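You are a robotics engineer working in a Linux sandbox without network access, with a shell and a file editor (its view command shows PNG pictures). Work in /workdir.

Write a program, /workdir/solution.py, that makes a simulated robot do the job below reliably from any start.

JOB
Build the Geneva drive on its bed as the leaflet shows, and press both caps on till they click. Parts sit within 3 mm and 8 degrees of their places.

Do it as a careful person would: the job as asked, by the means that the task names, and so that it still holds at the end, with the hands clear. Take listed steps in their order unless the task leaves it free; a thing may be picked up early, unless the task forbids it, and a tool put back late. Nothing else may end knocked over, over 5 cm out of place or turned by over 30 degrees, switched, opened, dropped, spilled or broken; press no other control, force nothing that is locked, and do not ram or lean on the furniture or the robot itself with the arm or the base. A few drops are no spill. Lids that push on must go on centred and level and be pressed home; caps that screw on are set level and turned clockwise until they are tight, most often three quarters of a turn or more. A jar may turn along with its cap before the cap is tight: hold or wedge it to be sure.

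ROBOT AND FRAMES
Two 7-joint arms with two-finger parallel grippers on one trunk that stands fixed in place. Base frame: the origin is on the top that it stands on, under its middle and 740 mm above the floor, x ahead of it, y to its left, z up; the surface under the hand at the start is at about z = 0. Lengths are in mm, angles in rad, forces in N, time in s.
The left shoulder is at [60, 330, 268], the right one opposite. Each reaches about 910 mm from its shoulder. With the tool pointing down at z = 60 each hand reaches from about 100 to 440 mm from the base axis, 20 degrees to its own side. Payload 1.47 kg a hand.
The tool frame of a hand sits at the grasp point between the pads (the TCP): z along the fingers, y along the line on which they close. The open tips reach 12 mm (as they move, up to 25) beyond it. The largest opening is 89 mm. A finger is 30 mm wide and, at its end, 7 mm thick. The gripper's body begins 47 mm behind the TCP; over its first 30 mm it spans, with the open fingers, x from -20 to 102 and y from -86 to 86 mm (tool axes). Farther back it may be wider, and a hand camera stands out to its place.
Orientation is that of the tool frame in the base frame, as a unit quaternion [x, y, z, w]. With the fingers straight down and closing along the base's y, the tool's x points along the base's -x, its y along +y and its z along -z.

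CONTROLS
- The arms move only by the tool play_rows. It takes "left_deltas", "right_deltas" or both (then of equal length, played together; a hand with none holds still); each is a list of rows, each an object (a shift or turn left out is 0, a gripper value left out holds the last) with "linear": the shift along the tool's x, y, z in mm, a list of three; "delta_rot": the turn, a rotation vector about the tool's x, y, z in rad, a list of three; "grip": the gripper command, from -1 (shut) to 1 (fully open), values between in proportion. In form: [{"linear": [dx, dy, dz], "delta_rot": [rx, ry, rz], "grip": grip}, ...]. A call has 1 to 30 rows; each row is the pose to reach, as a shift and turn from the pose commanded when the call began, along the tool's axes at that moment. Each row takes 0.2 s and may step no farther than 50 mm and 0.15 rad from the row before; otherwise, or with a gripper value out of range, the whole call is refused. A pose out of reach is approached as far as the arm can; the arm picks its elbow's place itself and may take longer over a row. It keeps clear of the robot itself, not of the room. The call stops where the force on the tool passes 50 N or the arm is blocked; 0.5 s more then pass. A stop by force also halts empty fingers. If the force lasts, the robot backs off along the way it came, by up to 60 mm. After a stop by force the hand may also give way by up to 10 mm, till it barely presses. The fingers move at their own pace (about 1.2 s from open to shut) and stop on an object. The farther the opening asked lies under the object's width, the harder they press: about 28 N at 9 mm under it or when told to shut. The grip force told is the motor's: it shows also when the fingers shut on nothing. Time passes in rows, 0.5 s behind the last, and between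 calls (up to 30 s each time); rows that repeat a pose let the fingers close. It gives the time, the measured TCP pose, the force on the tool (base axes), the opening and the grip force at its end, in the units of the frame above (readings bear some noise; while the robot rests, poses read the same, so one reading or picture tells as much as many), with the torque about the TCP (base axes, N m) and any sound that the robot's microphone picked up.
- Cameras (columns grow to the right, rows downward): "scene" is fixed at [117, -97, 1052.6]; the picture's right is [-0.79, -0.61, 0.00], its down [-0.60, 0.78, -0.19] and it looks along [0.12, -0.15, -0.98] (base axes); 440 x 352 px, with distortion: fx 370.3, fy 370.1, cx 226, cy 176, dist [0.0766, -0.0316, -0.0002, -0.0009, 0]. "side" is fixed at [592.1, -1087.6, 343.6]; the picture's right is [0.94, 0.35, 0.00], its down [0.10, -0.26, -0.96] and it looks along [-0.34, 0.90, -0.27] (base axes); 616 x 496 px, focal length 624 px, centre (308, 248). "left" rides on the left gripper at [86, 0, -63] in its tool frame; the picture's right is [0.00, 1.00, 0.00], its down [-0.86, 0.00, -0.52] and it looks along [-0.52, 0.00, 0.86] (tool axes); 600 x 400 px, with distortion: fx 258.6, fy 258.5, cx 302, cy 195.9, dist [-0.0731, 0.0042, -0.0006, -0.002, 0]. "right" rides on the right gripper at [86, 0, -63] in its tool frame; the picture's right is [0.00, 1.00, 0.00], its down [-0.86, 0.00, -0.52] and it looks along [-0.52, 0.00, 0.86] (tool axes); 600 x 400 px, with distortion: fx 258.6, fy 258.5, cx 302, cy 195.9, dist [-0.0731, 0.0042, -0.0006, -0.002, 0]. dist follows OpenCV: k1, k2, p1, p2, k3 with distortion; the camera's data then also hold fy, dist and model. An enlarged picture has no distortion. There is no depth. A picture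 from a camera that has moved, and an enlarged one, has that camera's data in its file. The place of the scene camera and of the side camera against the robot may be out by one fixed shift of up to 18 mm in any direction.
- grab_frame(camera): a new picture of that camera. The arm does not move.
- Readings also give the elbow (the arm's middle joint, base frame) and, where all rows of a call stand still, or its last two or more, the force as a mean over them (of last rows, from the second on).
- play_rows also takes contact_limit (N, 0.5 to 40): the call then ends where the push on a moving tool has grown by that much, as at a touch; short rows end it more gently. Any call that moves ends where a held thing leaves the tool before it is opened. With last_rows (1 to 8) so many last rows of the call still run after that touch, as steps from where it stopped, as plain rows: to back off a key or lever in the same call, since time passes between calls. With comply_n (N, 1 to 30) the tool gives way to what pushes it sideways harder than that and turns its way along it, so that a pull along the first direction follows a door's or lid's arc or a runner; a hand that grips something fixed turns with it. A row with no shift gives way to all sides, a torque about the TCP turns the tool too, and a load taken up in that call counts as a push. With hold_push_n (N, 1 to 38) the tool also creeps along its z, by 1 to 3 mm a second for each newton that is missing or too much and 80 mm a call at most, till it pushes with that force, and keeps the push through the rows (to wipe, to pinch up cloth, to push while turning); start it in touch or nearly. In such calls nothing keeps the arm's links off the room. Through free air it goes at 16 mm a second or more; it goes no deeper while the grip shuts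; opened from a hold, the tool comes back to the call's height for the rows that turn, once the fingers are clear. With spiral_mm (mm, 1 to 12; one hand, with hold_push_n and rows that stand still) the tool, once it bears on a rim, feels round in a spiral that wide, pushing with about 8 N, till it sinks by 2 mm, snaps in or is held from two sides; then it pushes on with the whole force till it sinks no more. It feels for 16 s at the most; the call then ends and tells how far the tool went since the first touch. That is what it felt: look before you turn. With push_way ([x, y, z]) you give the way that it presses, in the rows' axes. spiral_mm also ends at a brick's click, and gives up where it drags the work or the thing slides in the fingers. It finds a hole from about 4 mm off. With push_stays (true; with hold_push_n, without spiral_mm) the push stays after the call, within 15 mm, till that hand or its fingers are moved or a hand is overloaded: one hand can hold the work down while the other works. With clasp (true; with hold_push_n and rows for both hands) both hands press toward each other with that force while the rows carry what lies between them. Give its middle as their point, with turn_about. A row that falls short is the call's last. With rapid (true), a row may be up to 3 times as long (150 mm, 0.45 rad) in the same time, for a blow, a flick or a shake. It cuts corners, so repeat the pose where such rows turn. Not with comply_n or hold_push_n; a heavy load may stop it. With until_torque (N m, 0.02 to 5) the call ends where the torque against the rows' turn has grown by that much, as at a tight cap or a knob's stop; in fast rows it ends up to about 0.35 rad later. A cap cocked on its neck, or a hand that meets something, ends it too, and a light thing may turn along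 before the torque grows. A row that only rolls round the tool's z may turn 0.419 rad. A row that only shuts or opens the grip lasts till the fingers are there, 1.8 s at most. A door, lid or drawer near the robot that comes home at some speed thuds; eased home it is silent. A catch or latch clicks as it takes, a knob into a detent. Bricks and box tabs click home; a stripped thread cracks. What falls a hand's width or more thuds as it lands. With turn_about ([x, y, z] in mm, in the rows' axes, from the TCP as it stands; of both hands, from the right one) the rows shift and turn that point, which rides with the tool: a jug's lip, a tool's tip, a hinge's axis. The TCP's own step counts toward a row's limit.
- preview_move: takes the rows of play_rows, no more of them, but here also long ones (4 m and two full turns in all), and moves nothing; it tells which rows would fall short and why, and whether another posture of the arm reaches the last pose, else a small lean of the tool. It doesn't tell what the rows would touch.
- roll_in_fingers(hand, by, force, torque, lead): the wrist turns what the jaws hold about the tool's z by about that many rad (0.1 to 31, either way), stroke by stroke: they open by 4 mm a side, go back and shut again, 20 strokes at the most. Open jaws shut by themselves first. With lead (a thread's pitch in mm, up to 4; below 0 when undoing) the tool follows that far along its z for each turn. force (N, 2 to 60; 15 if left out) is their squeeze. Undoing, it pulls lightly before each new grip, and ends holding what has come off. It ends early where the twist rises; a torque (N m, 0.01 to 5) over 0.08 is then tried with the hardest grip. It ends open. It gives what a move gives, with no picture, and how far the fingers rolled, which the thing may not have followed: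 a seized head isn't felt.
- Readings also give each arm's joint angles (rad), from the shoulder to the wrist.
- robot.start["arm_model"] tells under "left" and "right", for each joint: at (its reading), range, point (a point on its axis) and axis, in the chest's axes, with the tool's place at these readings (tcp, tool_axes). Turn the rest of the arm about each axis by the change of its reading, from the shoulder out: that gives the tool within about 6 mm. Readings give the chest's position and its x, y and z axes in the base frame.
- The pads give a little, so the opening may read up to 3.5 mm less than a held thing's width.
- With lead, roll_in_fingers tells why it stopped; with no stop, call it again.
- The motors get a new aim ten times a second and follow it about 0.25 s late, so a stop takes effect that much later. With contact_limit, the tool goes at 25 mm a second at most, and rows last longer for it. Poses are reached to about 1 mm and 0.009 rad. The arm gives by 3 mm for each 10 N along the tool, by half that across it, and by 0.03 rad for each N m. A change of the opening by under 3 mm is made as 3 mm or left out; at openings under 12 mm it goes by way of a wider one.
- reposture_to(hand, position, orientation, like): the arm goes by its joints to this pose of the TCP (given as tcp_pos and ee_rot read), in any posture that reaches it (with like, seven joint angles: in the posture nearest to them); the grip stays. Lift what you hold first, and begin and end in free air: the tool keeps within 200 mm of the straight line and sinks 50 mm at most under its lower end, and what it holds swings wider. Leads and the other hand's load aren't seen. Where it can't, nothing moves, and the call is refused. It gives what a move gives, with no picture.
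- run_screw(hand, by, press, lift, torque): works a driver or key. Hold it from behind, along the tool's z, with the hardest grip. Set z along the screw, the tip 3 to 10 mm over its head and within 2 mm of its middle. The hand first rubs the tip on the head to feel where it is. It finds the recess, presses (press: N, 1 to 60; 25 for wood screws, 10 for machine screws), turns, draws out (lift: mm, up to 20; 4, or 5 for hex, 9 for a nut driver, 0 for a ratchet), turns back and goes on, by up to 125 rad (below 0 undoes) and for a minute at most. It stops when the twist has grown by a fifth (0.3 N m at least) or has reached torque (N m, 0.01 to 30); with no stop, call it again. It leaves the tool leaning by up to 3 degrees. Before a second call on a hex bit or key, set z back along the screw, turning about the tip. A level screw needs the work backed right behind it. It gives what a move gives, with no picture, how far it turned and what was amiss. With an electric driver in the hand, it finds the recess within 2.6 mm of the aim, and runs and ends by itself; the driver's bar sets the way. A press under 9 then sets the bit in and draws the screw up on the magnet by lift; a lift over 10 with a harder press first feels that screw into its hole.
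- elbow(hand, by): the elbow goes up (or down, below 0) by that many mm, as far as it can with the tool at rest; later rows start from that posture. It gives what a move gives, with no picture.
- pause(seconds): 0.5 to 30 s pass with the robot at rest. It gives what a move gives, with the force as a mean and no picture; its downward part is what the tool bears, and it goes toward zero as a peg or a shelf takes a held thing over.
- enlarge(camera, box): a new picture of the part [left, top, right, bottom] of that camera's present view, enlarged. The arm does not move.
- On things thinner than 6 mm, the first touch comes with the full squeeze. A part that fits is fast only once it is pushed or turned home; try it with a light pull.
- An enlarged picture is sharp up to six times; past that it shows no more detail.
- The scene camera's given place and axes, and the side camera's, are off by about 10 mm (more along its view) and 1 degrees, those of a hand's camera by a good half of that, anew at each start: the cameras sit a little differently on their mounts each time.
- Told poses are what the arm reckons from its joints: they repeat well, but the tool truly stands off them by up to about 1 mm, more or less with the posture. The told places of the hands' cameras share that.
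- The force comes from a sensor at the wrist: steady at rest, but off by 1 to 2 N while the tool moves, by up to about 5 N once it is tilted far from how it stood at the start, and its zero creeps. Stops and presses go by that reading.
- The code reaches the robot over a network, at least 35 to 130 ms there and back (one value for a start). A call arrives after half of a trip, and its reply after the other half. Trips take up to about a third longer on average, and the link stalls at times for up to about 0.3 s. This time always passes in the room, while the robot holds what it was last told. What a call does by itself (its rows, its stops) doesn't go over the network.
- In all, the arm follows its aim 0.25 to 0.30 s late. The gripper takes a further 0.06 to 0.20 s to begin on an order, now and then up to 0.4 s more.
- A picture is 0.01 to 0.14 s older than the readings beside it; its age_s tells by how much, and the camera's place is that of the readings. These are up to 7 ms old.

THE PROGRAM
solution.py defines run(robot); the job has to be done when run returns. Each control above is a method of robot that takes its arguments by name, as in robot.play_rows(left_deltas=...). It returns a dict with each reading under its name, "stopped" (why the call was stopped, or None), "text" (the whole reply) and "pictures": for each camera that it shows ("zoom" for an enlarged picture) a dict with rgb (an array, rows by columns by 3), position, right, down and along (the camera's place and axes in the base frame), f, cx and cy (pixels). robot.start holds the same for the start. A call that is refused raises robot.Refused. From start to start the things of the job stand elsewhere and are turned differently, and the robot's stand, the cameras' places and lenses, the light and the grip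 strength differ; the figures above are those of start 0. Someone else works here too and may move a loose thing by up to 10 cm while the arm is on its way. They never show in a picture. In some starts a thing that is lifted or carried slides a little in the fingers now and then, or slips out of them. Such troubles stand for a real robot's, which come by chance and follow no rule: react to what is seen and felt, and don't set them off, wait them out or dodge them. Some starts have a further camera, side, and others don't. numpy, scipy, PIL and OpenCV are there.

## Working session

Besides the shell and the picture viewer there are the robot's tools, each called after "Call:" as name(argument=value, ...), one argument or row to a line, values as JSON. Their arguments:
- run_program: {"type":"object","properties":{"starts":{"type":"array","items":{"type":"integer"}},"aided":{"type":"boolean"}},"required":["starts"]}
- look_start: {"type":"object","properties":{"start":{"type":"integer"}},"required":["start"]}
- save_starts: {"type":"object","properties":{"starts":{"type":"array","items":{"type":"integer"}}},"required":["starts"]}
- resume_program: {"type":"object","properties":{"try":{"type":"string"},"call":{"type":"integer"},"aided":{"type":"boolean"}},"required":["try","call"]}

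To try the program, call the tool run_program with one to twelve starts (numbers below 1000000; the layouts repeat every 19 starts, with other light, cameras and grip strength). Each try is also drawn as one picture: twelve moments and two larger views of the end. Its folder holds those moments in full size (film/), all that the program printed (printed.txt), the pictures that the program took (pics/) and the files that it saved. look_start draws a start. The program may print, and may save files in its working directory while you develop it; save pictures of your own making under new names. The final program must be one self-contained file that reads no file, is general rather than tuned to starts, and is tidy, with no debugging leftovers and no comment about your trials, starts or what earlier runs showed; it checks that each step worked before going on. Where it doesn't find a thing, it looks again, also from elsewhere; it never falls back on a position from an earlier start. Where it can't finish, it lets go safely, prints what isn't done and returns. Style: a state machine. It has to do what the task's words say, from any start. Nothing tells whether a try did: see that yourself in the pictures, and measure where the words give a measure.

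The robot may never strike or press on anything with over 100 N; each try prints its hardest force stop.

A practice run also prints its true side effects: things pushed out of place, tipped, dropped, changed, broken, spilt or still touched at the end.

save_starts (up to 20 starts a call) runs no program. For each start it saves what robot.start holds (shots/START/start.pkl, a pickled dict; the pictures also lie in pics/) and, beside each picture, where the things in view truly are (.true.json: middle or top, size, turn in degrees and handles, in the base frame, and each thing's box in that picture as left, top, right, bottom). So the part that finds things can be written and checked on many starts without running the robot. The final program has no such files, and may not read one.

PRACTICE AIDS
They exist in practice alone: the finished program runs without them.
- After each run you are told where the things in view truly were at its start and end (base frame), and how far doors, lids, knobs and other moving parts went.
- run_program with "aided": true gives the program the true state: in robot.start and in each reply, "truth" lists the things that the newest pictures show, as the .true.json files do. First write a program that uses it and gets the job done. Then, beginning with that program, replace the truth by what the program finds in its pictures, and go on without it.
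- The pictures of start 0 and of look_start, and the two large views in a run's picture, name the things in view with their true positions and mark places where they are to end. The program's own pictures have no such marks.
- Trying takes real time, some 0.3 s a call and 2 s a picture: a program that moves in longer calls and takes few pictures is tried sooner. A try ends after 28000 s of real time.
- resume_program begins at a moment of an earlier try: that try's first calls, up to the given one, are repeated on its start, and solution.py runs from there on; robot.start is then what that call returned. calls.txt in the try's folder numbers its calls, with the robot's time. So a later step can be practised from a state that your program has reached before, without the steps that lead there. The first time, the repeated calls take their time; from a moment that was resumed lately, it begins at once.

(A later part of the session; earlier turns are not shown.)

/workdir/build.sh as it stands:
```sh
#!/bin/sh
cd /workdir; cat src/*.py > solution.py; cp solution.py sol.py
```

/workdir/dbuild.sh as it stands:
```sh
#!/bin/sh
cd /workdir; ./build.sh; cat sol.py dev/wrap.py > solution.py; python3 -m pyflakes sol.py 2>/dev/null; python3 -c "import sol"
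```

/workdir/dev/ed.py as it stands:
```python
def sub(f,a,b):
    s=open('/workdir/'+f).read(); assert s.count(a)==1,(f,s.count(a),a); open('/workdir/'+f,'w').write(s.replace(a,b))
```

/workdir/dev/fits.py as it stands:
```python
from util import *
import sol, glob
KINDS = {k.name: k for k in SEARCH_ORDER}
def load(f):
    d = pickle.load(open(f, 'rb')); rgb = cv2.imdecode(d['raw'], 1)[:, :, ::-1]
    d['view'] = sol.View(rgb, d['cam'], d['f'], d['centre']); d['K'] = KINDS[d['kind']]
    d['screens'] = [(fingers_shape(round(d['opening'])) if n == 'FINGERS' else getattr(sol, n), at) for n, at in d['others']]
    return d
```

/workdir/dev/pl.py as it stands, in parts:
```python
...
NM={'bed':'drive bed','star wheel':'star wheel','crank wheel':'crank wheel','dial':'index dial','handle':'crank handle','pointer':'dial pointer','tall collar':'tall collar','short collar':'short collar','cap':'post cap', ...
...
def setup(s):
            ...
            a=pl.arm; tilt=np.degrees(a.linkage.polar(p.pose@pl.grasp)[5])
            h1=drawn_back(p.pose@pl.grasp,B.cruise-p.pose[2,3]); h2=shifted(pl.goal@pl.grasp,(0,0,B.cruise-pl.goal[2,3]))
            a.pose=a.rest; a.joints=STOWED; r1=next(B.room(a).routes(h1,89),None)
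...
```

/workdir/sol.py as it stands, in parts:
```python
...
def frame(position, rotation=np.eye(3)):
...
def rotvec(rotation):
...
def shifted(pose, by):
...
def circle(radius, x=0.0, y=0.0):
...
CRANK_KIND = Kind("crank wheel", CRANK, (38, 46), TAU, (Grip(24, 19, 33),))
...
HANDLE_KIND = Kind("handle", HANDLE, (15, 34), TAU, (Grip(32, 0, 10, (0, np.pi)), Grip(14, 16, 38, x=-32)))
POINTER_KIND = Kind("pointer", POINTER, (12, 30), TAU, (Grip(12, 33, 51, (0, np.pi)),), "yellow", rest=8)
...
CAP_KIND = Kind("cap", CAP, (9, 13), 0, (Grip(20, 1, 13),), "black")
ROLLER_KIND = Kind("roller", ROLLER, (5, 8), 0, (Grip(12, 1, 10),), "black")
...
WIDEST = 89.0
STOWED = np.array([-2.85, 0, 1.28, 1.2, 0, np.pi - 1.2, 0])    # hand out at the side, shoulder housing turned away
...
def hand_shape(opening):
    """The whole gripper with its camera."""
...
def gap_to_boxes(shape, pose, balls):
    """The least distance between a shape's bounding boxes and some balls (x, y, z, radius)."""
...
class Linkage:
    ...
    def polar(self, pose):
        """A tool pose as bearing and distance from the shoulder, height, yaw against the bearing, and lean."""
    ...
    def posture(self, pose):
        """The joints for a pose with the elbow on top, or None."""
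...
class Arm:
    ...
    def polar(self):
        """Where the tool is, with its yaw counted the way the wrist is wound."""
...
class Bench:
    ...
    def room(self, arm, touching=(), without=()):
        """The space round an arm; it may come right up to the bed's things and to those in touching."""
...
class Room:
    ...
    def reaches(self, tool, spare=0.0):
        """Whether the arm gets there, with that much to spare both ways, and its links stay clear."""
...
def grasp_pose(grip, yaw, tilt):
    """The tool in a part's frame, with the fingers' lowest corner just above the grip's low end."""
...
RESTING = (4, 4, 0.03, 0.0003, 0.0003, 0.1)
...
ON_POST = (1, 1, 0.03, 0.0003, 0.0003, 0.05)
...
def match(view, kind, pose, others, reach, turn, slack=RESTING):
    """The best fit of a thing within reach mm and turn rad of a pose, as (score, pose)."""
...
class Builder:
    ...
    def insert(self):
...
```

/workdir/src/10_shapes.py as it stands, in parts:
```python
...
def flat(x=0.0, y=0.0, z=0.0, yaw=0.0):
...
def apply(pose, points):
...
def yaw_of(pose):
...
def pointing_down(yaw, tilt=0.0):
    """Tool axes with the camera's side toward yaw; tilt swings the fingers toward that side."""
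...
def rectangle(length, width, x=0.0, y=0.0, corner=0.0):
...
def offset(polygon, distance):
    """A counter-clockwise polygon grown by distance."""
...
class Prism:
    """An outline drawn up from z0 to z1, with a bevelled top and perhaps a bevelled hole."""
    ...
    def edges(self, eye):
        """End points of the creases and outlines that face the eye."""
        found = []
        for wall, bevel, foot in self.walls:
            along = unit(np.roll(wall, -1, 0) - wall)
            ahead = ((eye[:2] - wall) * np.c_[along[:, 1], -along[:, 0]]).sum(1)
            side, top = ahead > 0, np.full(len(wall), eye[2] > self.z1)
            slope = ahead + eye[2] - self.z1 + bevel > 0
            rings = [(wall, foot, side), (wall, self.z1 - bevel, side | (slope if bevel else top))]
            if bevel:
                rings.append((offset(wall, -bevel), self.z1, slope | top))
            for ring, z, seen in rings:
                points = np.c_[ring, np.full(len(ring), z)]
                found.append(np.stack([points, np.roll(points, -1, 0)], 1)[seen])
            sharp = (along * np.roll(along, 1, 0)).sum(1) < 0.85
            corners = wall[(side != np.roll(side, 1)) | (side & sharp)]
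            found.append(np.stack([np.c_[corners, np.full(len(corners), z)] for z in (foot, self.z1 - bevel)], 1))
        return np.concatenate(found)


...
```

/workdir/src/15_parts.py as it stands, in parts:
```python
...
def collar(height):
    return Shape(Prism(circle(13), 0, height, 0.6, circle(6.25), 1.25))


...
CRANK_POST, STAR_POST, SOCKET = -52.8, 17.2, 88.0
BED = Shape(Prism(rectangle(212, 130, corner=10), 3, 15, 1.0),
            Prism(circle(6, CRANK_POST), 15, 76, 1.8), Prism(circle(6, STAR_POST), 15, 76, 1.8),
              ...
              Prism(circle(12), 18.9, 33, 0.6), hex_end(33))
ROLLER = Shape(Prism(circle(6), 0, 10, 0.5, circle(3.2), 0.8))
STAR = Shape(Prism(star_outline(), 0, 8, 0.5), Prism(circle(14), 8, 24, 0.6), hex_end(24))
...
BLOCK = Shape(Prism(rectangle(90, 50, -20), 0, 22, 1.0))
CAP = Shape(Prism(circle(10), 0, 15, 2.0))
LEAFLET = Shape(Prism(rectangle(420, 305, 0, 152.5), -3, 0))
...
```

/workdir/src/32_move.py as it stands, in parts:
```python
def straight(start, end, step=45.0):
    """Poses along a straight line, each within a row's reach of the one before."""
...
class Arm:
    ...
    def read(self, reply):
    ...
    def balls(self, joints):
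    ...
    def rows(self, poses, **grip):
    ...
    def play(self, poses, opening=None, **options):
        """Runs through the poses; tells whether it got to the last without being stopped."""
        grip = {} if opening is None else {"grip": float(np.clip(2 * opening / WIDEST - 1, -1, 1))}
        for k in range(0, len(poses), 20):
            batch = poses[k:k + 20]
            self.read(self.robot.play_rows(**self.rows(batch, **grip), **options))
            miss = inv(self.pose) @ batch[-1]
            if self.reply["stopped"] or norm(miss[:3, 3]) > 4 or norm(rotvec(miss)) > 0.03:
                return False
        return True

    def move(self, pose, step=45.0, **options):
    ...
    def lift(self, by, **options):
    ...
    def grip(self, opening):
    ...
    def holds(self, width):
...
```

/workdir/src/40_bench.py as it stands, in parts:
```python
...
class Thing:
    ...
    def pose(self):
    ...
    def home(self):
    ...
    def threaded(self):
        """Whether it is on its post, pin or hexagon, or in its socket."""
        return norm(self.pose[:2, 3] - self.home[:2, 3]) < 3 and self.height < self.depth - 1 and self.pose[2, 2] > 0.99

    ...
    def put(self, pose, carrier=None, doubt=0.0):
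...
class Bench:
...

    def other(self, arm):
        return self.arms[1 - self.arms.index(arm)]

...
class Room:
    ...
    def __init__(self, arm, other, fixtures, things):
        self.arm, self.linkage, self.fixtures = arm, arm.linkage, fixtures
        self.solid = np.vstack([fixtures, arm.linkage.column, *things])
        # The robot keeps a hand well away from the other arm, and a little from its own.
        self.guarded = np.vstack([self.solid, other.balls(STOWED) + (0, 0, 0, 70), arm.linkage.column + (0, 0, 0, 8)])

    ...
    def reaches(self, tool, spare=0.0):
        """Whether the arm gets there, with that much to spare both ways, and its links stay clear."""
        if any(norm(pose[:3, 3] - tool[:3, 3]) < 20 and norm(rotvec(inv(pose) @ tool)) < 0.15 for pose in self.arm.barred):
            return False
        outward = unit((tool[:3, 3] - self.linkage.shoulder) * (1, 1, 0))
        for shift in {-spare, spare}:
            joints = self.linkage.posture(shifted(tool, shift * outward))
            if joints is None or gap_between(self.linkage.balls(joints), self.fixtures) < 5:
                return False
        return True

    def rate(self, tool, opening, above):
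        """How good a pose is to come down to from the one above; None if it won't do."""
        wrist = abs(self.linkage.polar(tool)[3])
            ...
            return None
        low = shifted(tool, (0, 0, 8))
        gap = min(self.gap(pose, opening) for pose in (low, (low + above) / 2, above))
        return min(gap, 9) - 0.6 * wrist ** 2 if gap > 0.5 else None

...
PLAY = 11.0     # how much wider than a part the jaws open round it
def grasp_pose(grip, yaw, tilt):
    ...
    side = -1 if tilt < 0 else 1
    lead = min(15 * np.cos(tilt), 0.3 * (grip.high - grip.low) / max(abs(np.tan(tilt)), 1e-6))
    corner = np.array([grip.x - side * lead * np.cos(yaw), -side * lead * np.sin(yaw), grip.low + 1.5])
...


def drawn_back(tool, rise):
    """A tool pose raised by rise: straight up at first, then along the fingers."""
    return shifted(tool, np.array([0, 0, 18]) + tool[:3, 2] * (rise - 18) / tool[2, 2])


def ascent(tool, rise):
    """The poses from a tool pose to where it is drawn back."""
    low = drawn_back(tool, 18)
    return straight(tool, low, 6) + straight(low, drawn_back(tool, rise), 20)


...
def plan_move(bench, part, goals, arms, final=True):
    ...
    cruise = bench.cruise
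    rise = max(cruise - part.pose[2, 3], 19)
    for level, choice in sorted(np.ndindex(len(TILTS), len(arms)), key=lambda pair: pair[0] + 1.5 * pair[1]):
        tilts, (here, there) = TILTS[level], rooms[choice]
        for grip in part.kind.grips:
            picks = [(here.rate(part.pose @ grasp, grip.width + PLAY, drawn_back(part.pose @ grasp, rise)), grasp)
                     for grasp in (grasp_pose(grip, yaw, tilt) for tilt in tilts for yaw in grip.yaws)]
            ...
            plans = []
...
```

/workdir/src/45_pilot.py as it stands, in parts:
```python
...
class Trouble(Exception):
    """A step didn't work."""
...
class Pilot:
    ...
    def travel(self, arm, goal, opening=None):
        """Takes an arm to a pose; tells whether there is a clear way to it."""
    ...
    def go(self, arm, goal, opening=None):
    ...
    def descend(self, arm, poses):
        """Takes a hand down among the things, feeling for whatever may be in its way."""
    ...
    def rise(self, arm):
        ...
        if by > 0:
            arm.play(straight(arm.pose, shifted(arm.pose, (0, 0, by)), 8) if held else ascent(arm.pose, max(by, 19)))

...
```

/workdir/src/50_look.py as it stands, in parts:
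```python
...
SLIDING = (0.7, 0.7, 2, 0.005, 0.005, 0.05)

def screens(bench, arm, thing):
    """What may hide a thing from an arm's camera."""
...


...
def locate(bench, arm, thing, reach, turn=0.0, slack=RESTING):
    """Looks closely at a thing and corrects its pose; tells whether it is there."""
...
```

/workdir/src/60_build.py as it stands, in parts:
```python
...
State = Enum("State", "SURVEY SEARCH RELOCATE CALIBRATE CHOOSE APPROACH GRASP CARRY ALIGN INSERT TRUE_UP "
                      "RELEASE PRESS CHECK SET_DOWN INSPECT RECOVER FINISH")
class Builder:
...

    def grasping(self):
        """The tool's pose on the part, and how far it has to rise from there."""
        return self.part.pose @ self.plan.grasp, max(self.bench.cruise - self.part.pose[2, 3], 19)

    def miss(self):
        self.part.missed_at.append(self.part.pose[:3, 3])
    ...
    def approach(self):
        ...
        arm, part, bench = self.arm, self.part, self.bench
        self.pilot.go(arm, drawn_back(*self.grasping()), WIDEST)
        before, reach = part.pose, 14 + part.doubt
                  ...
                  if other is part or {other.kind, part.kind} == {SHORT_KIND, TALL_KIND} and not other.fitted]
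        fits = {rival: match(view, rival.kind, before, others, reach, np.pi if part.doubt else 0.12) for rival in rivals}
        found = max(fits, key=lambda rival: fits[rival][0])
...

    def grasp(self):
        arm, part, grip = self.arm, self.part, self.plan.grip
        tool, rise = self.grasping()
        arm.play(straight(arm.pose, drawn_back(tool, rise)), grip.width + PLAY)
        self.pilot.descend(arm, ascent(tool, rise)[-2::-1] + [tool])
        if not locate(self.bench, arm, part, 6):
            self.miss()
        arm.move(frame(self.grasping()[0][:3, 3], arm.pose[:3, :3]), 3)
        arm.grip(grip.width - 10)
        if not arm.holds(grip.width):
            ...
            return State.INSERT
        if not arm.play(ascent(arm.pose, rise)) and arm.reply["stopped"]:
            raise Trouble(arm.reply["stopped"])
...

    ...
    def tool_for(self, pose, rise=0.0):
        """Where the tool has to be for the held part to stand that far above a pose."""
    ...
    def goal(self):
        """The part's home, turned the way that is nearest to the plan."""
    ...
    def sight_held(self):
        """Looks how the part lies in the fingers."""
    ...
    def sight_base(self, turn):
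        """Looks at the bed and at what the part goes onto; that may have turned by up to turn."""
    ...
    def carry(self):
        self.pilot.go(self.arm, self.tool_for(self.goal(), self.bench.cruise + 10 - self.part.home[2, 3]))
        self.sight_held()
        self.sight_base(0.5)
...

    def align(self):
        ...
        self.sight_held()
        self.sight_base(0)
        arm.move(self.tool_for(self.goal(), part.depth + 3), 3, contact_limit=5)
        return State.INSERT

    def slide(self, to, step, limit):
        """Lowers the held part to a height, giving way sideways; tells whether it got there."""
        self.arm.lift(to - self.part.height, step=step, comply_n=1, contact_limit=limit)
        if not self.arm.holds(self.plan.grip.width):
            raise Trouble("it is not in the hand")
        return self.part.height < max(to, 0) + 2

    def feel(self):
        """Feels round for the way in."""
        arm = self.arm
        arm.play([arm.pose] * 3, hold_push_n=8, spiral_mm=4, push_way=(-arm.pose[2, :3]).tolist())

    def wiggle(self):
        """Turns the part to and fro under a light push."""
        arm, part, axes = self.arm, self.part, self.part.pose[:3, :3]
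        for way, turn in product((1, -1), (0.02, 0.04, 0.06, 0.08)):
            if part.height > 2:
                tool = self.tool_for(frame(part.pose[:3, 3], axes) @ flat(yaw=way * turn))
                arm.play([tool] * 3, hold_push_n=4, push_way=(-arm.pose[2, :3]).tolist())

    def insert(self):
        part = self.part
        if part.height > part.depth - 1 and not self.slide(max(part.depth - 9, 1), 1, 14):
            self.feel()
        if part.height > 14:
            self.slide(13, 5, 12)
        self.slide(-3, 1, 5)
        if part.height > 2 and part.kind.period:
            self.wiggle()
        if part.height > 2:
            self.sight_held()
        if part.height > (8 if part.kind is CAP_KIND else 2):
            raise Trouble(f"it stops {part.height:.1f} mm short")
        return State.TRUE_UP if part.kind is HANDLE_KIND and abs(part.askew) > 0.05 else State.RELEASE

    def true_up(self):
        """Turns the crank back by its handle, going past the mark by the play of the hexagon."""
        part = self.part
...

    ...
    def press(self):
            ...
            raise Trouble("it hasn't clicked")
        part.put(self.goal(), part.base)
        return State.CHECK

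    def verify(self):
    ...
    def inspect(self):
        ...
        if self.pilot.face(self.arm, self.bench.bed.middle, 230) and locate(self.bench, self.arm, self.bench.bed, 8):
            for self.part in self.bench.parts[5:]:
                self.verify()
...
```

View /workdir/v/m.jpg

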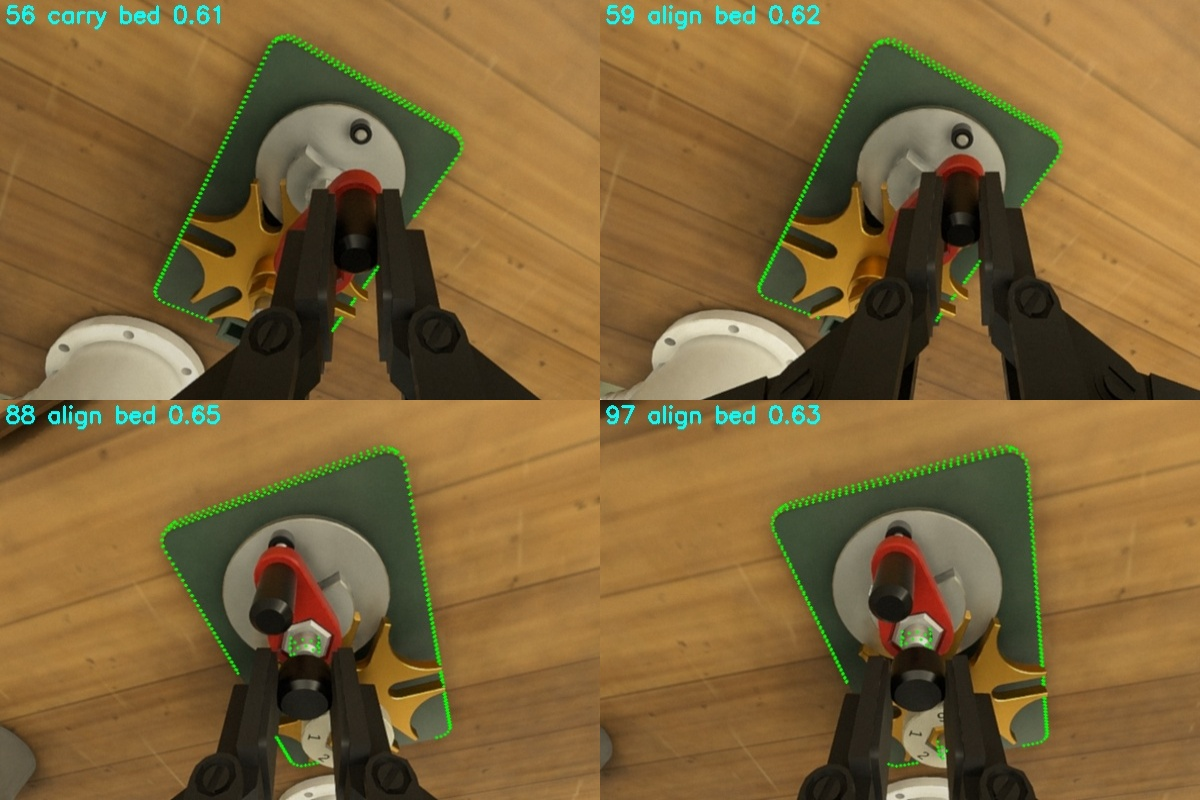

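```bash
cd /workdir; python3 - <<'E'
import sys; sys.path.insert(0,'dev')
from ed import sub
sub('src/15_parts.py','Prism(rectangle(212, 130, corner=10), 3, 15, 1.0)','Prism(rectangle(212, 130, corner=10), 3, 14.3)')
E
./build.sh; python3 dev/bedt.py 018; python3 - <<'E'
import sys; sys.path.insert(0,'/workdir/dev')
from ed import sub
sub('src/15_parts.py','Prism(rectangle(212, 130, corner=10), 3, 14.3)','Prism(rectangle(212, 130, corner=10), 3, 15, 1.0)')
sub('src/10_shapes.py','''            rings = [(wall, foot, side), (wall, self.z1 - bevel, side | (slope if bevel else top))]
            if bevel:
                rings.append((offset(wall, -bevel), self.z1, slope | top))''','''            rings = [(wall, foot, side), (wall, self.z1 - bevel, side | (slope if bevel else top))]
            if bevel:
                rings.append((offset(wall, -bevel), self.z1, (slope | top) if bevel > 0.012 * norm(self.high - self.low) else top & ~slope))''')
E
./build.sh; python3 dev/bedt.py 018
```

```text
018_start0 30 [ 0.3  0.   0.   0.3 -0.  -0. ] [0.19 0.42 0.02 0.25 0.38 0.01]
018_start1 30 [-0.4 -0.7  0.  -0.3 -0.8 -0. ] [0.42 0.4  0.02 0.45 0.43 0.01]
    042ca 0.81 [ 0.4 -1.4 -0. ] [ 0.6 -1.6  0. ]
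     045al 0.84 [ 0.2 -1.5 -0. ] [ 0.4 -1.7 -0. ]
     047ch 0.84 [ 0.6 -1.2 -0. ] [ 0.8 -1.3  0. ]
018_start3 12 [-0.2 -0.1  0.  -0.1 -0.1 -0. ] [0.17 0.11 0.03 0.16 0.15 0.01]
018_start4 34 [-0.3  0.2  0.  -0.3  0.  -0. ] [0.18 0.18 0.02 0.18 0.19 0.01]
018_start5 12 [-0.  -0.5  0.   0.1 -0.5 -0. ] [0.16 0.21 0.01 0.15 0.22 0.  ]
018_start6 29 [ 0.2  0.2  0.   0.3  0.2 -0. ] [0.25 0.3  0.02 0.24 0.23 0.01]
018_start7 30 [-0.2 -0.2  0.  -0.1 -0.2 -0. ] [0.33 0.28 0.02 0.35 0.28 0.01]
018_start0 30 [ 0.3  0.   0.   0.3 -0.  -0. ] [0.18 0.34 0.02 0.23 0.32 0.01]
018_start1 30 [-0.4 -0.7  0.  -0.3 -0.8 -0. ] [0.41 0.4  0.02 0.42 0.41 0.01]
    042ca 0.81 [ 0.3 -1.5  0. ] [ 0.4 -1.6 -0. ]
     045al 0.84 [ 0.2 -1.4  0. ] [ 0.4 -1.5 -0. ]
018_start3 12 [-0.1 -0.2  0.  -0.1 -0.2 -0. ] [0.17 0.09 0.03 0.14 0.13 0.01]
018_start4 34 [-0.3  0.2  0.  -0.3  0.  -0. ] [0.2  0.18 0.02 0.2  0.22 0.01]
018_start5 12 [-0.  -0.6  0.   0.  -0.5 -0. ] [0.15 0.22 0.01 0.14 0.23 0.  ]
018_start6 29 [ 0.2  0.2  0.   0.2  0.2 -0. ] [0.24 0.27 0.02 0.24 0.21 0.01]
018_start7 30 [-0.2 -0.2  0.  -0.1 -0.2 -0. ] [0.34 0.27 0.02 0.35 0.28 0.  ]
```

```bash
cd /workdir; python3 - <<'E'
import sys; sys.path.insert(0,'/workdir/dev')
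from ed import sub
sub('src/15_parts.py','Prism(rectangle(212, 130, corner=10), 3, 15, 1.0)','Prism(rectangle(212, 130, corner=10), 3, 14.2)')
sub('src/10_shapes.py','(slope | top) if bevel > 0.012 * norm(self.high - self.low) else top & ~slope))','slope | top))')
E
./build.sh; cat > dev/partt.py <<'E'
# replay part fits (grasp: resting; align: in hand / on post) with priors near the truth; errors in tool axes
from fits import *
from pl import NM
import collections
S=collections.defaultdict(list)
for dd in sorted(sum((glob.glob(f'runs/{a}_*') for a in sys.argv[1:]),[])):
    g=None
    for f in sorted(glob.glob(dd+'/fit*.pkl')):
        d=pickle.load(open(f,'rb')); K=KINDS[d['kind']]
        if d['kind']=='bed' or d['state'] not in('grasp','align','approach') or not d['truth']: continue
        T=[t for t in d['truth'] if t['name']==NM[d['kind']]]
        if not T: continue
        d=load(f); m=apply(d['pose'],K.shape.middle); t=min(T,key=lambda t:norm(m-t['centre']))
        if norm(m-t['centre'])>5 or t['tilt']>2: continue
        ax=pointing_down(np.arctan2(d['tool'][0,1],-d['tool'][1,1]))*(1,1,-1)
        st=d['pose']; held=d['args'][0]==5
        if d['state']!='align':
            if st[2,3]>12: continue
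            st=flat(*st[:2,3],K.rest,yaw_of(st)); sc,p=sol.match(d['view'],K,st,d['screens'],6,0,RESTING)
        elif held: sc,p=sol.match(d['view'],K,st,d['screens'],5,0,(9,9,2.9,.01,.01,.02))
        else: st=flat(*st[:2,3],23 if K is CRANK_KIND else 32,yaw_of(st)); sc,p=sol.match(d['view'],K,st,d['screens'],2,0,ON_POST)
        e=(apply(p,K.shape.middle)-t['centre'])@ax
        S[d['kind'],d['state']+'H'*held].append(np.r_[e,sc])
for k in sorted(S): print(k,len(S[k]),np.mean(S[k],0),np.std(S[k],0))
E
python3 dev/partt.py 018 015
```

```text
('cap', 'alignH') 10 [-1.08  0.71 -0.97  0.83] [0.23 0.52 0.38 0.05]
('cap', 'approach') 11 [-0.07  0.63 -0.5   0.8 ] [0.29 0.42 0.   0.04]
('cap', 'grasp') 11 [-0.09  0.81 -0.5   0.75] [0.59 0.49 0.   0.06]
('crank wheel', 'align') 12 [-0.08  0.5  -0.5   0.71] [0.52 0.61 0.   0.04]
('crank wheel', 'alignH') 7 [-0.4   0.34 -0.29  0.76] [0.5  0.57 0.45 0.04]
('crank wheel', 'approach') 13 [-0.15 -0.27 -0.5   0.71] [0.51 1.24 0.   0.04]
('crank wheel', 'grasp') 11 [-0.2   0.04 -0.5   0.71] [0.33 1.24 0.   0.05]
('dial', 'alignH') 5 [-0.3   0.7  -0.23  0.66] [0.33 0.68 0.2  0.03]
('dial', 'approach') 6 [-0.14  0.71 -0.    0.71] [0.31 0.38 0.   0.05]
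('dial', 'grasp') 6 [-0.1   0.79 -0.    0.69] [0.69 0.28 0.   0.03]
('handle', 'alignH') 5 [-0.16  0.7  -0.42  0.69] [0.28 0.32 0.5  0.07]
('handle', 'approach') 8 [-0.2   0.42 -0.    0.72] [0.4  0.62 0.   0.07]
('handle', 'grasp') 8 [-0.27  0.55 -0.    0.75] [0.74 0.59 0.   0.06]
('pointer', 'alignH') 5 [-1.03  0.59 -0.5   0.76] [0.7  0.58 0.73 0.03]
('pointer', 'approach') 6 [ 0.2   0.39 -0.33  0.7 ] [0.39 0.41 0.37 0.06]
('pointer', 'grasp') 6 [ 0.42  0.6  -0.33  0.8 ] [0.74 0.51 0.37 0.07]
('roller', 'alignH') 7 [-2.23  0.42 -1.42  0.77] [0.64 0.54 0.35 0.07]
('roller', 'approach') 13 [-0.01 -0.19 -0.    0.78] [0.62 1.04 0.   0.06]
('roller', 'grasp') 11 [ 0.01 -0.05 -0.    0.76] [0.64 1.31 0.   0.03]
('short collar', 'alignH') 8 [-0.75  0.45 -0.52  0.77] [0.67 0.6  0.38 0.05]
('short collar', 'approach') 17 [-0.05 -0.14 -0.    0.73] [0.38 1.19 0.   0.03]
('short collar', 'grasp') 11 [-0.1   0.03  0.    0.76] [0.77 1.22 0.   0.04]
('star wheel', 'align') 5 [ 0.14  0.57 -0.    0.81] [0.33 0.44 0.   0.03]
('star wheel', 'alignH') 5 [-0.1   0.33 -0.42  0.79] [0.17 0.85 0.16 0.02]
('star wheel', 'approach') 7 [0.08 0.46 0.   0.77] [0.43 0.5  0.   0.02]
('star wheel', 'grasp') 7 [ 0.05  0.59 -0.    0.75] [0.52 0.48 0.   0.05]
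('tall collar', 'alignH') 7 [-1.2   0.41 -0.56  0.86] [0.4  0.73 0.33 0.02]
('tall collar', 'approach') 14 [-0.12 -0.19 -0.5   0.75] [0.42 1.39 0.   0.04]
('tall collar', 'grasp') 11 [-0.08  0.07 -0.5   0.78] [0.7  1.36 0.   0.04]
```

```bash
cd /workdir; python3 - <<'E'
import sys; sys.path.insert(0,'/workdir/dev')
from ed import sub
sub('src/15_parts.py','Prism(circle(13), 0, height','Prism(circle(12.9), 0, height')
sub('src/15_parts.py','Prism(circle(6), 0, 10, 0.5','Prism(circle(5.9), 0, 10, 0.5')
sub('src/15_parts.py','Prism(circle(10), 0, 15, 2.0)','Prism(circle(9.9), 0, 15, 2.0)')
# tolerance grows with the way
sub('src/32_move.py','''            batch = poses[k:k + 20]
            self.read(self.robot.play_rows(**self.rows(batch, **grip), **options))
            miss = inv(self.pose) @ batch[-1]
            if self.reply["stopped"] or norm(miss[:3, 3]) > 4 or norm(rotvec(miss)) > 0.03:''','''            batch = poses[k:k + 20]
            way = norm(batch[-1][:3, 3] - self.pose[:3, 3])
            self.read(self.robot.play_rows(**self.rows(batch, **grip), **options))
            miss = inv(self.pose) @ batch[-1]
            if self.reply["stopped"] or norm(miss[:3, 3]) > 4 + 0.02 * way or norm(rotvec(miss)) > 0.05:''')
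# guard round the arm's own foot
sub('src/40_bench.py','''        # The robot keeps a hand well away from the other arm, and a little from its own.
        self.guarded = np.vstack([self.solid, other.balls(STOWED) + (0, 0, 0, 70), arm.linkage.column + (0, 0, 0, 8)])''',
'''        # The robot keeps a hand well away from the other arm and from its own arm's foot.
        self.guarded = np.vstack([self.solid, other.balls(STOWED) + (0, 0, 0, 70), arm.linkage.column + (0, 0, 0, 8),
                                  (*arm.linkage.shoulder[:2], 55, 85)])''')
sub('src/40_bench.py','''        low = shifted(tool, (0, 0, 8))
        gap = min(self.gap(pose, opening) for pose in (low, (low + above) / 2, above))
        return min(gap, 9) - 0.6 * wrist ** 2 if gap > 0.5 else None''','''        gap = min(self.gap(tool + share * (above - tool), opening) for share in (0.1, 0.3, 0.6, 1))
        straightness = max(0.5 - abs(self.linkage.posture(tool)[5]), 0)     # a straight wrist moves jerkily
        return min(gap, 9) - 0.6 * wrist ** 2 - 25 * straightness if gap > 0.5 else None''')
sub('src/40_bench.py','''        for shift in {-spare, spare}:''','''        for shift in {-spare, 0, spare}:''')
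sub('src/40_bench.py','''    lead = min(15 * np.cos(tilt), 0.3 * (grip.high - grip.low) / max(abs(np.tan(tilt)), 1e-6))''',
'''    lead = min(15 * np.cos(tilt), max(3.5, 0.15 * (grip.high - grip.low) / max(abs(np.tan(tilt)), 1e-6)))''')
sub('src/40_bench.py','''def drawn_back(tool, rise):
    """A tool pose raised by rise: straight up at first, then along the fingers."""
    return shifted(tool, np.array([0, 0, 18]) + tool[:3, 2] * (rise - 18) / tool[2, 2])


def ascent(tool, rise):
    """The poses from a tool pose to where it is drawn back."""
    low = drawn_back(tool, 18)
    return straight(tool, low, 6) + straight(low, drawn_back(tool, rise), 20)
''','''def ascent(tool, rise, upward=3.0):
    """Poses that raise the tool by rise: straight up at first, then back along the fingers."""
    low = shifted(tool, (0, 0, min(upward, rise)))
    return straight(tool, low, 6) + straight(low, shifted(low, tool[:3, 2] * max(rise - upward, 0) / tool[2, 2]), 16)
''')
sub('src/40_bench.py','''    rise = max(cruise - part.pose[2, 3], 19)
''','')
sub('src/40_bench.py','drawn_back(part.pose @ grasp, rise)','bench.way_up(part, grasp)[-1]')
sub('src/40_bench.py','''    def other(self, arm):''','''    def way_up(self, part, grasp):
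        """The tool's poses from its grasp on a part to where the part is above everything."""
        upward = part.depth + 3 if part.threaded or part.kind is POINTER_KIND else 3
        return [part.pose @ grasp] + ascent(part.pose @ grasp, max(self.cruise - part.pose[2, 3], 20), upward)

    def other(self, arm):''')
sub('src/40_bench.py','''self.home[:2, 3]) < 3 and''','''self.home[:2, 3]) < 4.5 and''')
sub('src/45_pilot.py','''            arm.play(straight(arm.pose, shifted(arm.pose, (0, 0, by)), 8) if held else ascent(arm.pose, max(by, 19)))''',
'''            arm.play(straight(arm.pose, shifted(arm.pose, (0, 0, by)), 8) if held else ascent(arm.pose, by))''')
sub('src/60_build.py','''    def grasping(self):
        """The tool's pose on the part, and how far it has to rise from there."""
        return self.part.pose @ self.plan.grasp, max(self.bench.cruise - self.part.pose[2, 3], 19)

''','')
sub('src/60_build.py','self.pilot.go(arm, drawn_back(*self.grasping()), WIDEST)','self.pilot.go(arm, bench.way_up(part, self.plan.grasp)[-1], WIDEST)')
sub('src/60_build.py','''np.pi if part.doubt else 0.12) for rival in rivals}''','''np.pi if part.doubt else 0.12, slack_of(part))
                for rival in rivals}''')
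sub('src/60_build.py','''        tool, rise = self.grasping()
        arm.play(straight(arm.pose, drawn_back(tool, rise)), grip.width + PLAY)
        self.pilot.descend(arm, ascent(tool, rise)[-2::-1] + [tool])
        if not locate(self.bench, arm, part, 6):
            self.miss()
        arm.move(frame(self.grasping()[0][:3, 3], arm.pose[:3, :3]), 3)
''','''        way = self.bench.way_up(part, self.plan.grasp)
        arm.play(straight(arm.pose, way[-1]), grip.width + PLAY)
        self.pilot.descend(arm, way[-2::-1])
        if not locate(self.bench, arm, part, 6, slack=slack_of(part)):
            self.miss()
        arm.move(frame((part.pose @ self.plan.grasp)[:3, 3], arm.pose[:3, :3]), 3)
''')
sub('src/60_build.py','''        if not arm.play(ascent(arm.pose, rise)) and arm.reply["stopped"]:''','''        if not arm.play(self.bench.way_up(part, inv(part.local))[1:]) and arm.reply["stopped"]:''')
sub('src/50_look.py','''def screens(''','''def slack_of(part):
    return SLIDING if part.threaded else RESTING


def screens(''')
sub('src/60_build.py','''        self.pilot.go(self.arm, self.tool_for(self.goal(), self.bench.cruise + 10 - self.part.home[2, 3]))
        self.sight_held()''','''        if not self.pilot.travel(self.arm, self.tool_for(self.goal(), self.bench.cruise + 10 - self.part.home[2, 3])):
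            self.troubles[self.part] += 1
            return State.SET_DOWN
        self.sight_held()''')
s=open('/workdir/src/60_build.py').read()
a=s.index('    def slide('); b=s.index('    def wiggle(')
s=s[:a]+'''    def slide(self, to, step, limit):
        """Lowers the held part toward a height, giving way sideways, till it meets that much resistance."""
        self.arm.lift(to - self.part.height, step=step, comply_n=1, contact_limit=limit)
        if not self.arm.holds(self.plan.grip.width):
            raise Trouble("it is not in the hand")

    def enter(self):
        """Finds the way in: straight down, then from places round about."""
        arm, part = self.arm, self.part
        ahead = pointing_down(yaw_of(arm.pose))
        for x, y in ((0, 0), (0, 0), (2, 0), (-2, 0), (0, 2), (0, -2), (4, 0), (-4, 0)):
            arm.move(shifted(self.tool_for(self.goal(), part.depth + 3), ahead @ (x, y, 0)), 3, contact_limit=5)
            self.slide(part.depth - 11, 1, 15 if part.kind is CAP_KIND else 8)
            if part.height < part.depth - 4.5:
                return
            arm.lift(part.depth + 6 - part.height, step=4)
            self.sight_held()
            self.sight_base(0.2)
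        raise Trouble("it doesn't go on")

'''+s[b:]
a=s.index('    def insert('); b=s.index('    def true_up(')
s=s[:a]+'''    def insert(self):
        part = self.part
        if not part.threaded:
            self.enter()
        if part.height > 14:
            self.slide(13, 5, 12)
        if part.height > 2 or part.kind not in (CAP_KIND, ROLLER_KIND):
            self.slide(-3, 1, 5)
        if part.height > 2 and part.kind.period:
            self.wiggle()
        if part.height > 2:
            self.sight_held()
        if part.height > (6 if part.kind is CAP_KIND else 2):
            raise Trouble(f"it stops {part.height:.1f} mm short")
        return State.TRUE_UP if part.kind is HANDLE_KIND and abs(part.askew) > 0.05 else State.RELEASE

'''+s[b:]
s=s.replace('''        self.sight_base(0)
        arm.move(self.tool_for(self.goal(), part.depth + 3), 3, contact_limit=5)
        return State.INSERT''','''        self.sight_base(0)
        return State.INSERT''')
s=s.replace('''        part.put(self.goal(), part.base)
        return State.CHECK
''','''        part.local, part.fitted = part.seat, True
        return State.CHOOSE
''')
s=s.replace("for self.part in self.bench.parts[5:]:","for self.part in self.bench.parts[5:8]:")
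open('/workdir/src/60_build.py','w').write(s)
E
./dbuild.sh; sed -i 's/drawn_back(p.pose@pl.grasp,B.cruise-p.pose\[2,3\])/B.way_up(p,pl.grasp)[-1]/' dev/pl.py; python3 dev/pl.py 2 5 12 13 14 4; grep -h "cap\b" -A0 runs/018_start0/log.txt | head -0; awk '/INSERT cap/{f=1} f{print} /CHECK cap/{if(f)exit}' runs/018_start0/log.txt | sed -e 's/  */ /g' | cut -c1-250
```

```text
2 STAGE short:NONE crank:r-21/4 4s
5 short:r-29/17 cap:r-21/12 4s
12 short:r-11/16 rolle:r-29/11 cap:r-11/13 cap:r-11/13 4s
13 crank:r-21/14 handl:r0/9 4s
14 crank:r-21/12^378 handl:r-21/8 point:r-11/13 4s
4 short:l11/15 tall :l11/14 crank:l-11/11 rolle:l0/10 star :l32/13 handl:l0/12 dial:l0/16 point:l0/14 cap:l11/13 cap:l0/13 5s
 374.8 #302 INSERT cap 
 377.8 #303 play r 12 [-0.2 -0. 11.4] {'comply_n': 1, 'contact_limit': 14} p [ 352.4 -290.2 99.4] F [-2.7 -1.8 9.5] T [-14. 10. 1.] o 20.0 rel [-1. 0.6 5. ] [ 0. -0.1 -0.1]
 380.4 #304 play r 3 [-0. 0. 0.] {'hold_push_n': 8, 'spiral_mm': 4} p [ 351.3 -290.6 94.3] F [-2.8 -1.9 6.8] T [ 1. -1. 1.] o 20.0 stopped in row 3 (right hand): it sank and bears again, or is held from two sides {'the right tool went since the first
 381.5 #305 play r 3 [-0.1 -0. 2.9] {'comply_n': 1, 'contact_limit': 5} p [ 351.7 -290.6 94.2] F [-0.3 0. 0.9] T [ 0. -3. 1.] o 20.0 stopped in row 3 (right hand): LIMIT; the commanded pose now lies on the row's line, as far along as the tool got rel
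 381.5 #305 RELEASE cap 
 382.9 #306 play r 2 [-0. 0. 0.] p [ 351.7 -290.6 94.2] F [-0.1 0. 0.3] T [ 1. -3. 1.] o 31.2 rel [-1.5 0.5 -0.2] [ 0.5 -0.7 0.1]
 384.1 #307 play r 3 [ 1.2 0.2 -41.4] p [ 351.6 -290.9 135.7] F [ 0. 0. -0.2] T [-3. -1. 1.] o 31.2 
 384.1 #307 PRESS cap 
 385.6 #308 play r 2 [0. 0. 0.] p [ 351.7 -290.9 135.7] F [ 0.1 0. -0.2] T [-1. 0. 0.] o 0.0 
 386.4 #309 play r 1 [ 1. -0.2 9.9] p [ 352.4 -289.5 125.1] F [ 0. 0. -0.2] T [ 0. -1. 1.] o 0.0 
 387.5 #310 play r 2 [-0.2 0.4 13.2] {'contact_limit': 5} p [ 352.5 -290.2 112. ] F [-0.2 0. -0.1] T [ 0. -4. 0.] o 0.0 
 389.0 #311 play r 7 [ 0.2 -0.2 12.1] {'contact_limit': 3} p [ 352. -290.5 107.5] F [-0.2 0.2 0.4] T [-3. -2. 0.] o 0.0 stopped in row 5 (right hand): LIMIT; the commanded pose now lies on the row's line, as far along as the tool got 
 391.2 #312 play r 8 [ 0. -0. 0.] {'hold_push_n': 10} p [ 352.5 -290.2 106.9] F [-4.9 -0.7 10.1] T [-5. 17. 0.] o 0.0 
 393.3 #313 play r 8 [-0. 0. 0.] {'hold_push_n': 20} p [ 352.6 -290.6 105.8] F [-9.6 -1.2 19. ] T [-12. 30. -1.] o 0.0 {'heard': 'snap'} 
 394.5 #314 play r 3 [ -0.1 -0.3 -35. ] p [ 352.1 -290. 132.8] F [-0.4 0.1 -0.3] T [-3. -7. 1.] o 0.0 
 394.5 #314 CHECK cap 
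```

```bash
cd /workdir; python3 - <<'E'
import sys; sys.path.insert(0,'/workdir/dev')
from ed import sub
sub('src/60_build.py','if part.height < part.depth - 4.5:','if part.height < part.depth - 3:')
sub('src/60_build.py','''        if part.height > 2:
            self.sight_held()
        if part.height > (6 if''','''        if part.height > 2 or part.kind is CAP_KIND:
            self.sight_held()
        if part.height > (7 if''')
E
./dbuild.sh; cat > dev/t2.py <<'E'
from pl import *
B,arms=setup(2); p=B.parts[0]; a=arms[0]; room=B.room(a,[p]); g=p.kind.grips[0]
for tilt in(-.2,-.37,-.5,-.58):
    for yaw in g.yaws:
        gr=grasp_pose(g,yaw,tilt); t=p.pose@gr
        if abs(a.linkage.polar(t)[3])>.2: continue
        up=B.way_up(p,gr)[-1]
        ball=np.array([(60,-330,55,85.)])
        print(tilt,a.linkage.polar(t)[[1,2,3]],[round(room.gap(t+s*(up-t),37),1) for s in(0,.1,.3,.6,1)],[round(gap_to_boxes(hand_shape(37),t+s*(up-t),ball),1) for s in(0,.1,.3,.6,1)],room.reaches(t,12))
E
python3 dev/t2.py
```

```text
-0.2 [94.17 29.03 -0.18] [np.float64(-16.1), np.float64(-15.5), np.float64(-10.3), np.float64(-5.4), np.float64(1.2)] [np.float64(-13.4), np.float64(-5.4), np.float64(-4.1), np.float64(-1.2), np.float64(14.4)] False
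-0.2 [94.13 29.03  0.09] [np.float64(-15.1), np.float64(-14.4), np.float64(-9.3), np.float64(-4.4), np.float64(2.2)] [np.float64(-12.7), np.float64(-4.8), np.float64(-2.5), np.float64(0.4), np.float64(15.8)] False
-0.37 [96.52 30.28 -0.18] [np.float64(-2.4), np.float64(-2.5), np.float64(-1.4), np.float64(7.7), np.float64(29.8)] [np.float64(-2.3), np.float64(-2.4), np.float64(-1.3), np.float64(7.8), np.float64(29.9)] False
-0.37 [96.5  30.28  0.09] [np.float64(-0.9), np.float64(-1.0), np.float64(0.2), np.float64(9.2), np.float64(30.0)] [np.float64(-0.8), np.float64(-0.9), np.float64(0.3), np.float64(9.3), np.float64(30.0)] False
-0.5 [100.23  30.68  -0.17] [np.float64(-1.6), np.float64(-0.9), np.float64(3.7), np.float64(17.8), np.float64(30.0)] [np.float64(-1.5), np.float64(-0.8), np.float64(3.9), np.float64(18.0), np.float64(30.0)] False
-0.5 [100.26  30.68   0.09] [np.float64(-0.1), np.float64(0.6), np.float64(5.3), np.float64(19.3), np.float64(30.0)] [np.float64(-0.0), np.float64(0.7), np.float64(5.4), np.float64(19.4), np.float64(30.0)] False
-0.58 [102.54  30.68  -0.16] [np.float64(-1.4), np.float64(0.4), np.float64(7.5), np.float64(24.9), np.float64(30.0)] [np.float64(-1.3), np.float64(0.6), np.float64(7.6), np.float64(25.0), np.float64(30.0)] True
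-0.58 [102.58  30.68   0.09] [np.float64(0.1), np.float64(2.0), np.float64(9.1), np.float64(26.4), np.float64(30.0)] [np.float64(0.2), np.float64(2.1), np.float64(9.2), np.float64(26.4), np.float64(30.0)] True
```

```bash
cd /workdir; python3 - <<'E'
import sys; sys.path.insert(0,'/workdir/dev')
from ed import sub
sub('src/40_bench.py','55, 85)','55, 82)')
sub('src/40_bench.py','{-spare, 0, spare}','{-spare / 3, 0, spare}')
E
./dbuild.sh; python3 dev/t2.py | sed 's/np.float64//g'; python3 dev/pl.py 2 5 12
```

```text
-0.2 [94.17 29.03 -0.18] [(-16.1), (-15.5), (-10.3), (-5.4), (1.2)] [(-13.4), (-5.4), (-4.1), (-1.2), (14.4)] False
-0.2 [94.13 29.03  0.09] [(-15.1), (-14.4), (-9.3), (-4.4), (2.2)] [(-12.7), (-4.8), (-2.5), (0.4), (15.8)] False
-0.37 [96.52 30.28 -0.18] [(-0.4), (0.5), (1.6), (10.7), (30.0)] [(-2.3), (-2.4), (-1.3), (7.8), (29.9)] False
-0.37 [96.5  30.28  0.09] [(0.6), (2.0), (3.2), (12.2), (30.0)] [(-0.8), (-0.9), (0.3), (9.3), (30.0)] False
-0.5 [100.23  30.68  -0.17] [(1.4), (2.1), (6.7), (20.8), (30.0)] [(-1.5), (-0.8), (3.9), (18.0), (30.0)] False
-0.5 [100.26  30.68   0.09] [(2.1), (3.6), (8.3), (22.3), (30.0)] [(-0.0), (0.7), (5.4), (19.4), (30.0)] False
-0.58 [102.54  30.68  -0.16] [(1.6), (3.4), (10.5), (27.9), (30.0)] [(-1.3), (0.6), (7.6), (25.0), (30.0)] True
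-0.58 [102.58  30.68   0.09] [(2.1), (5.0), (12.1), (29.4), (30.0)] [(0.2), (2.1), (9.2), (26.4), (30.0)] True
2 short:r-33/14 crank:r-21/4 5s
5 short:r-29/17 cap:r-11/12 5s
12 rolle:r-29/11 cap:r-11/13 cap:r-11/13 5s
```

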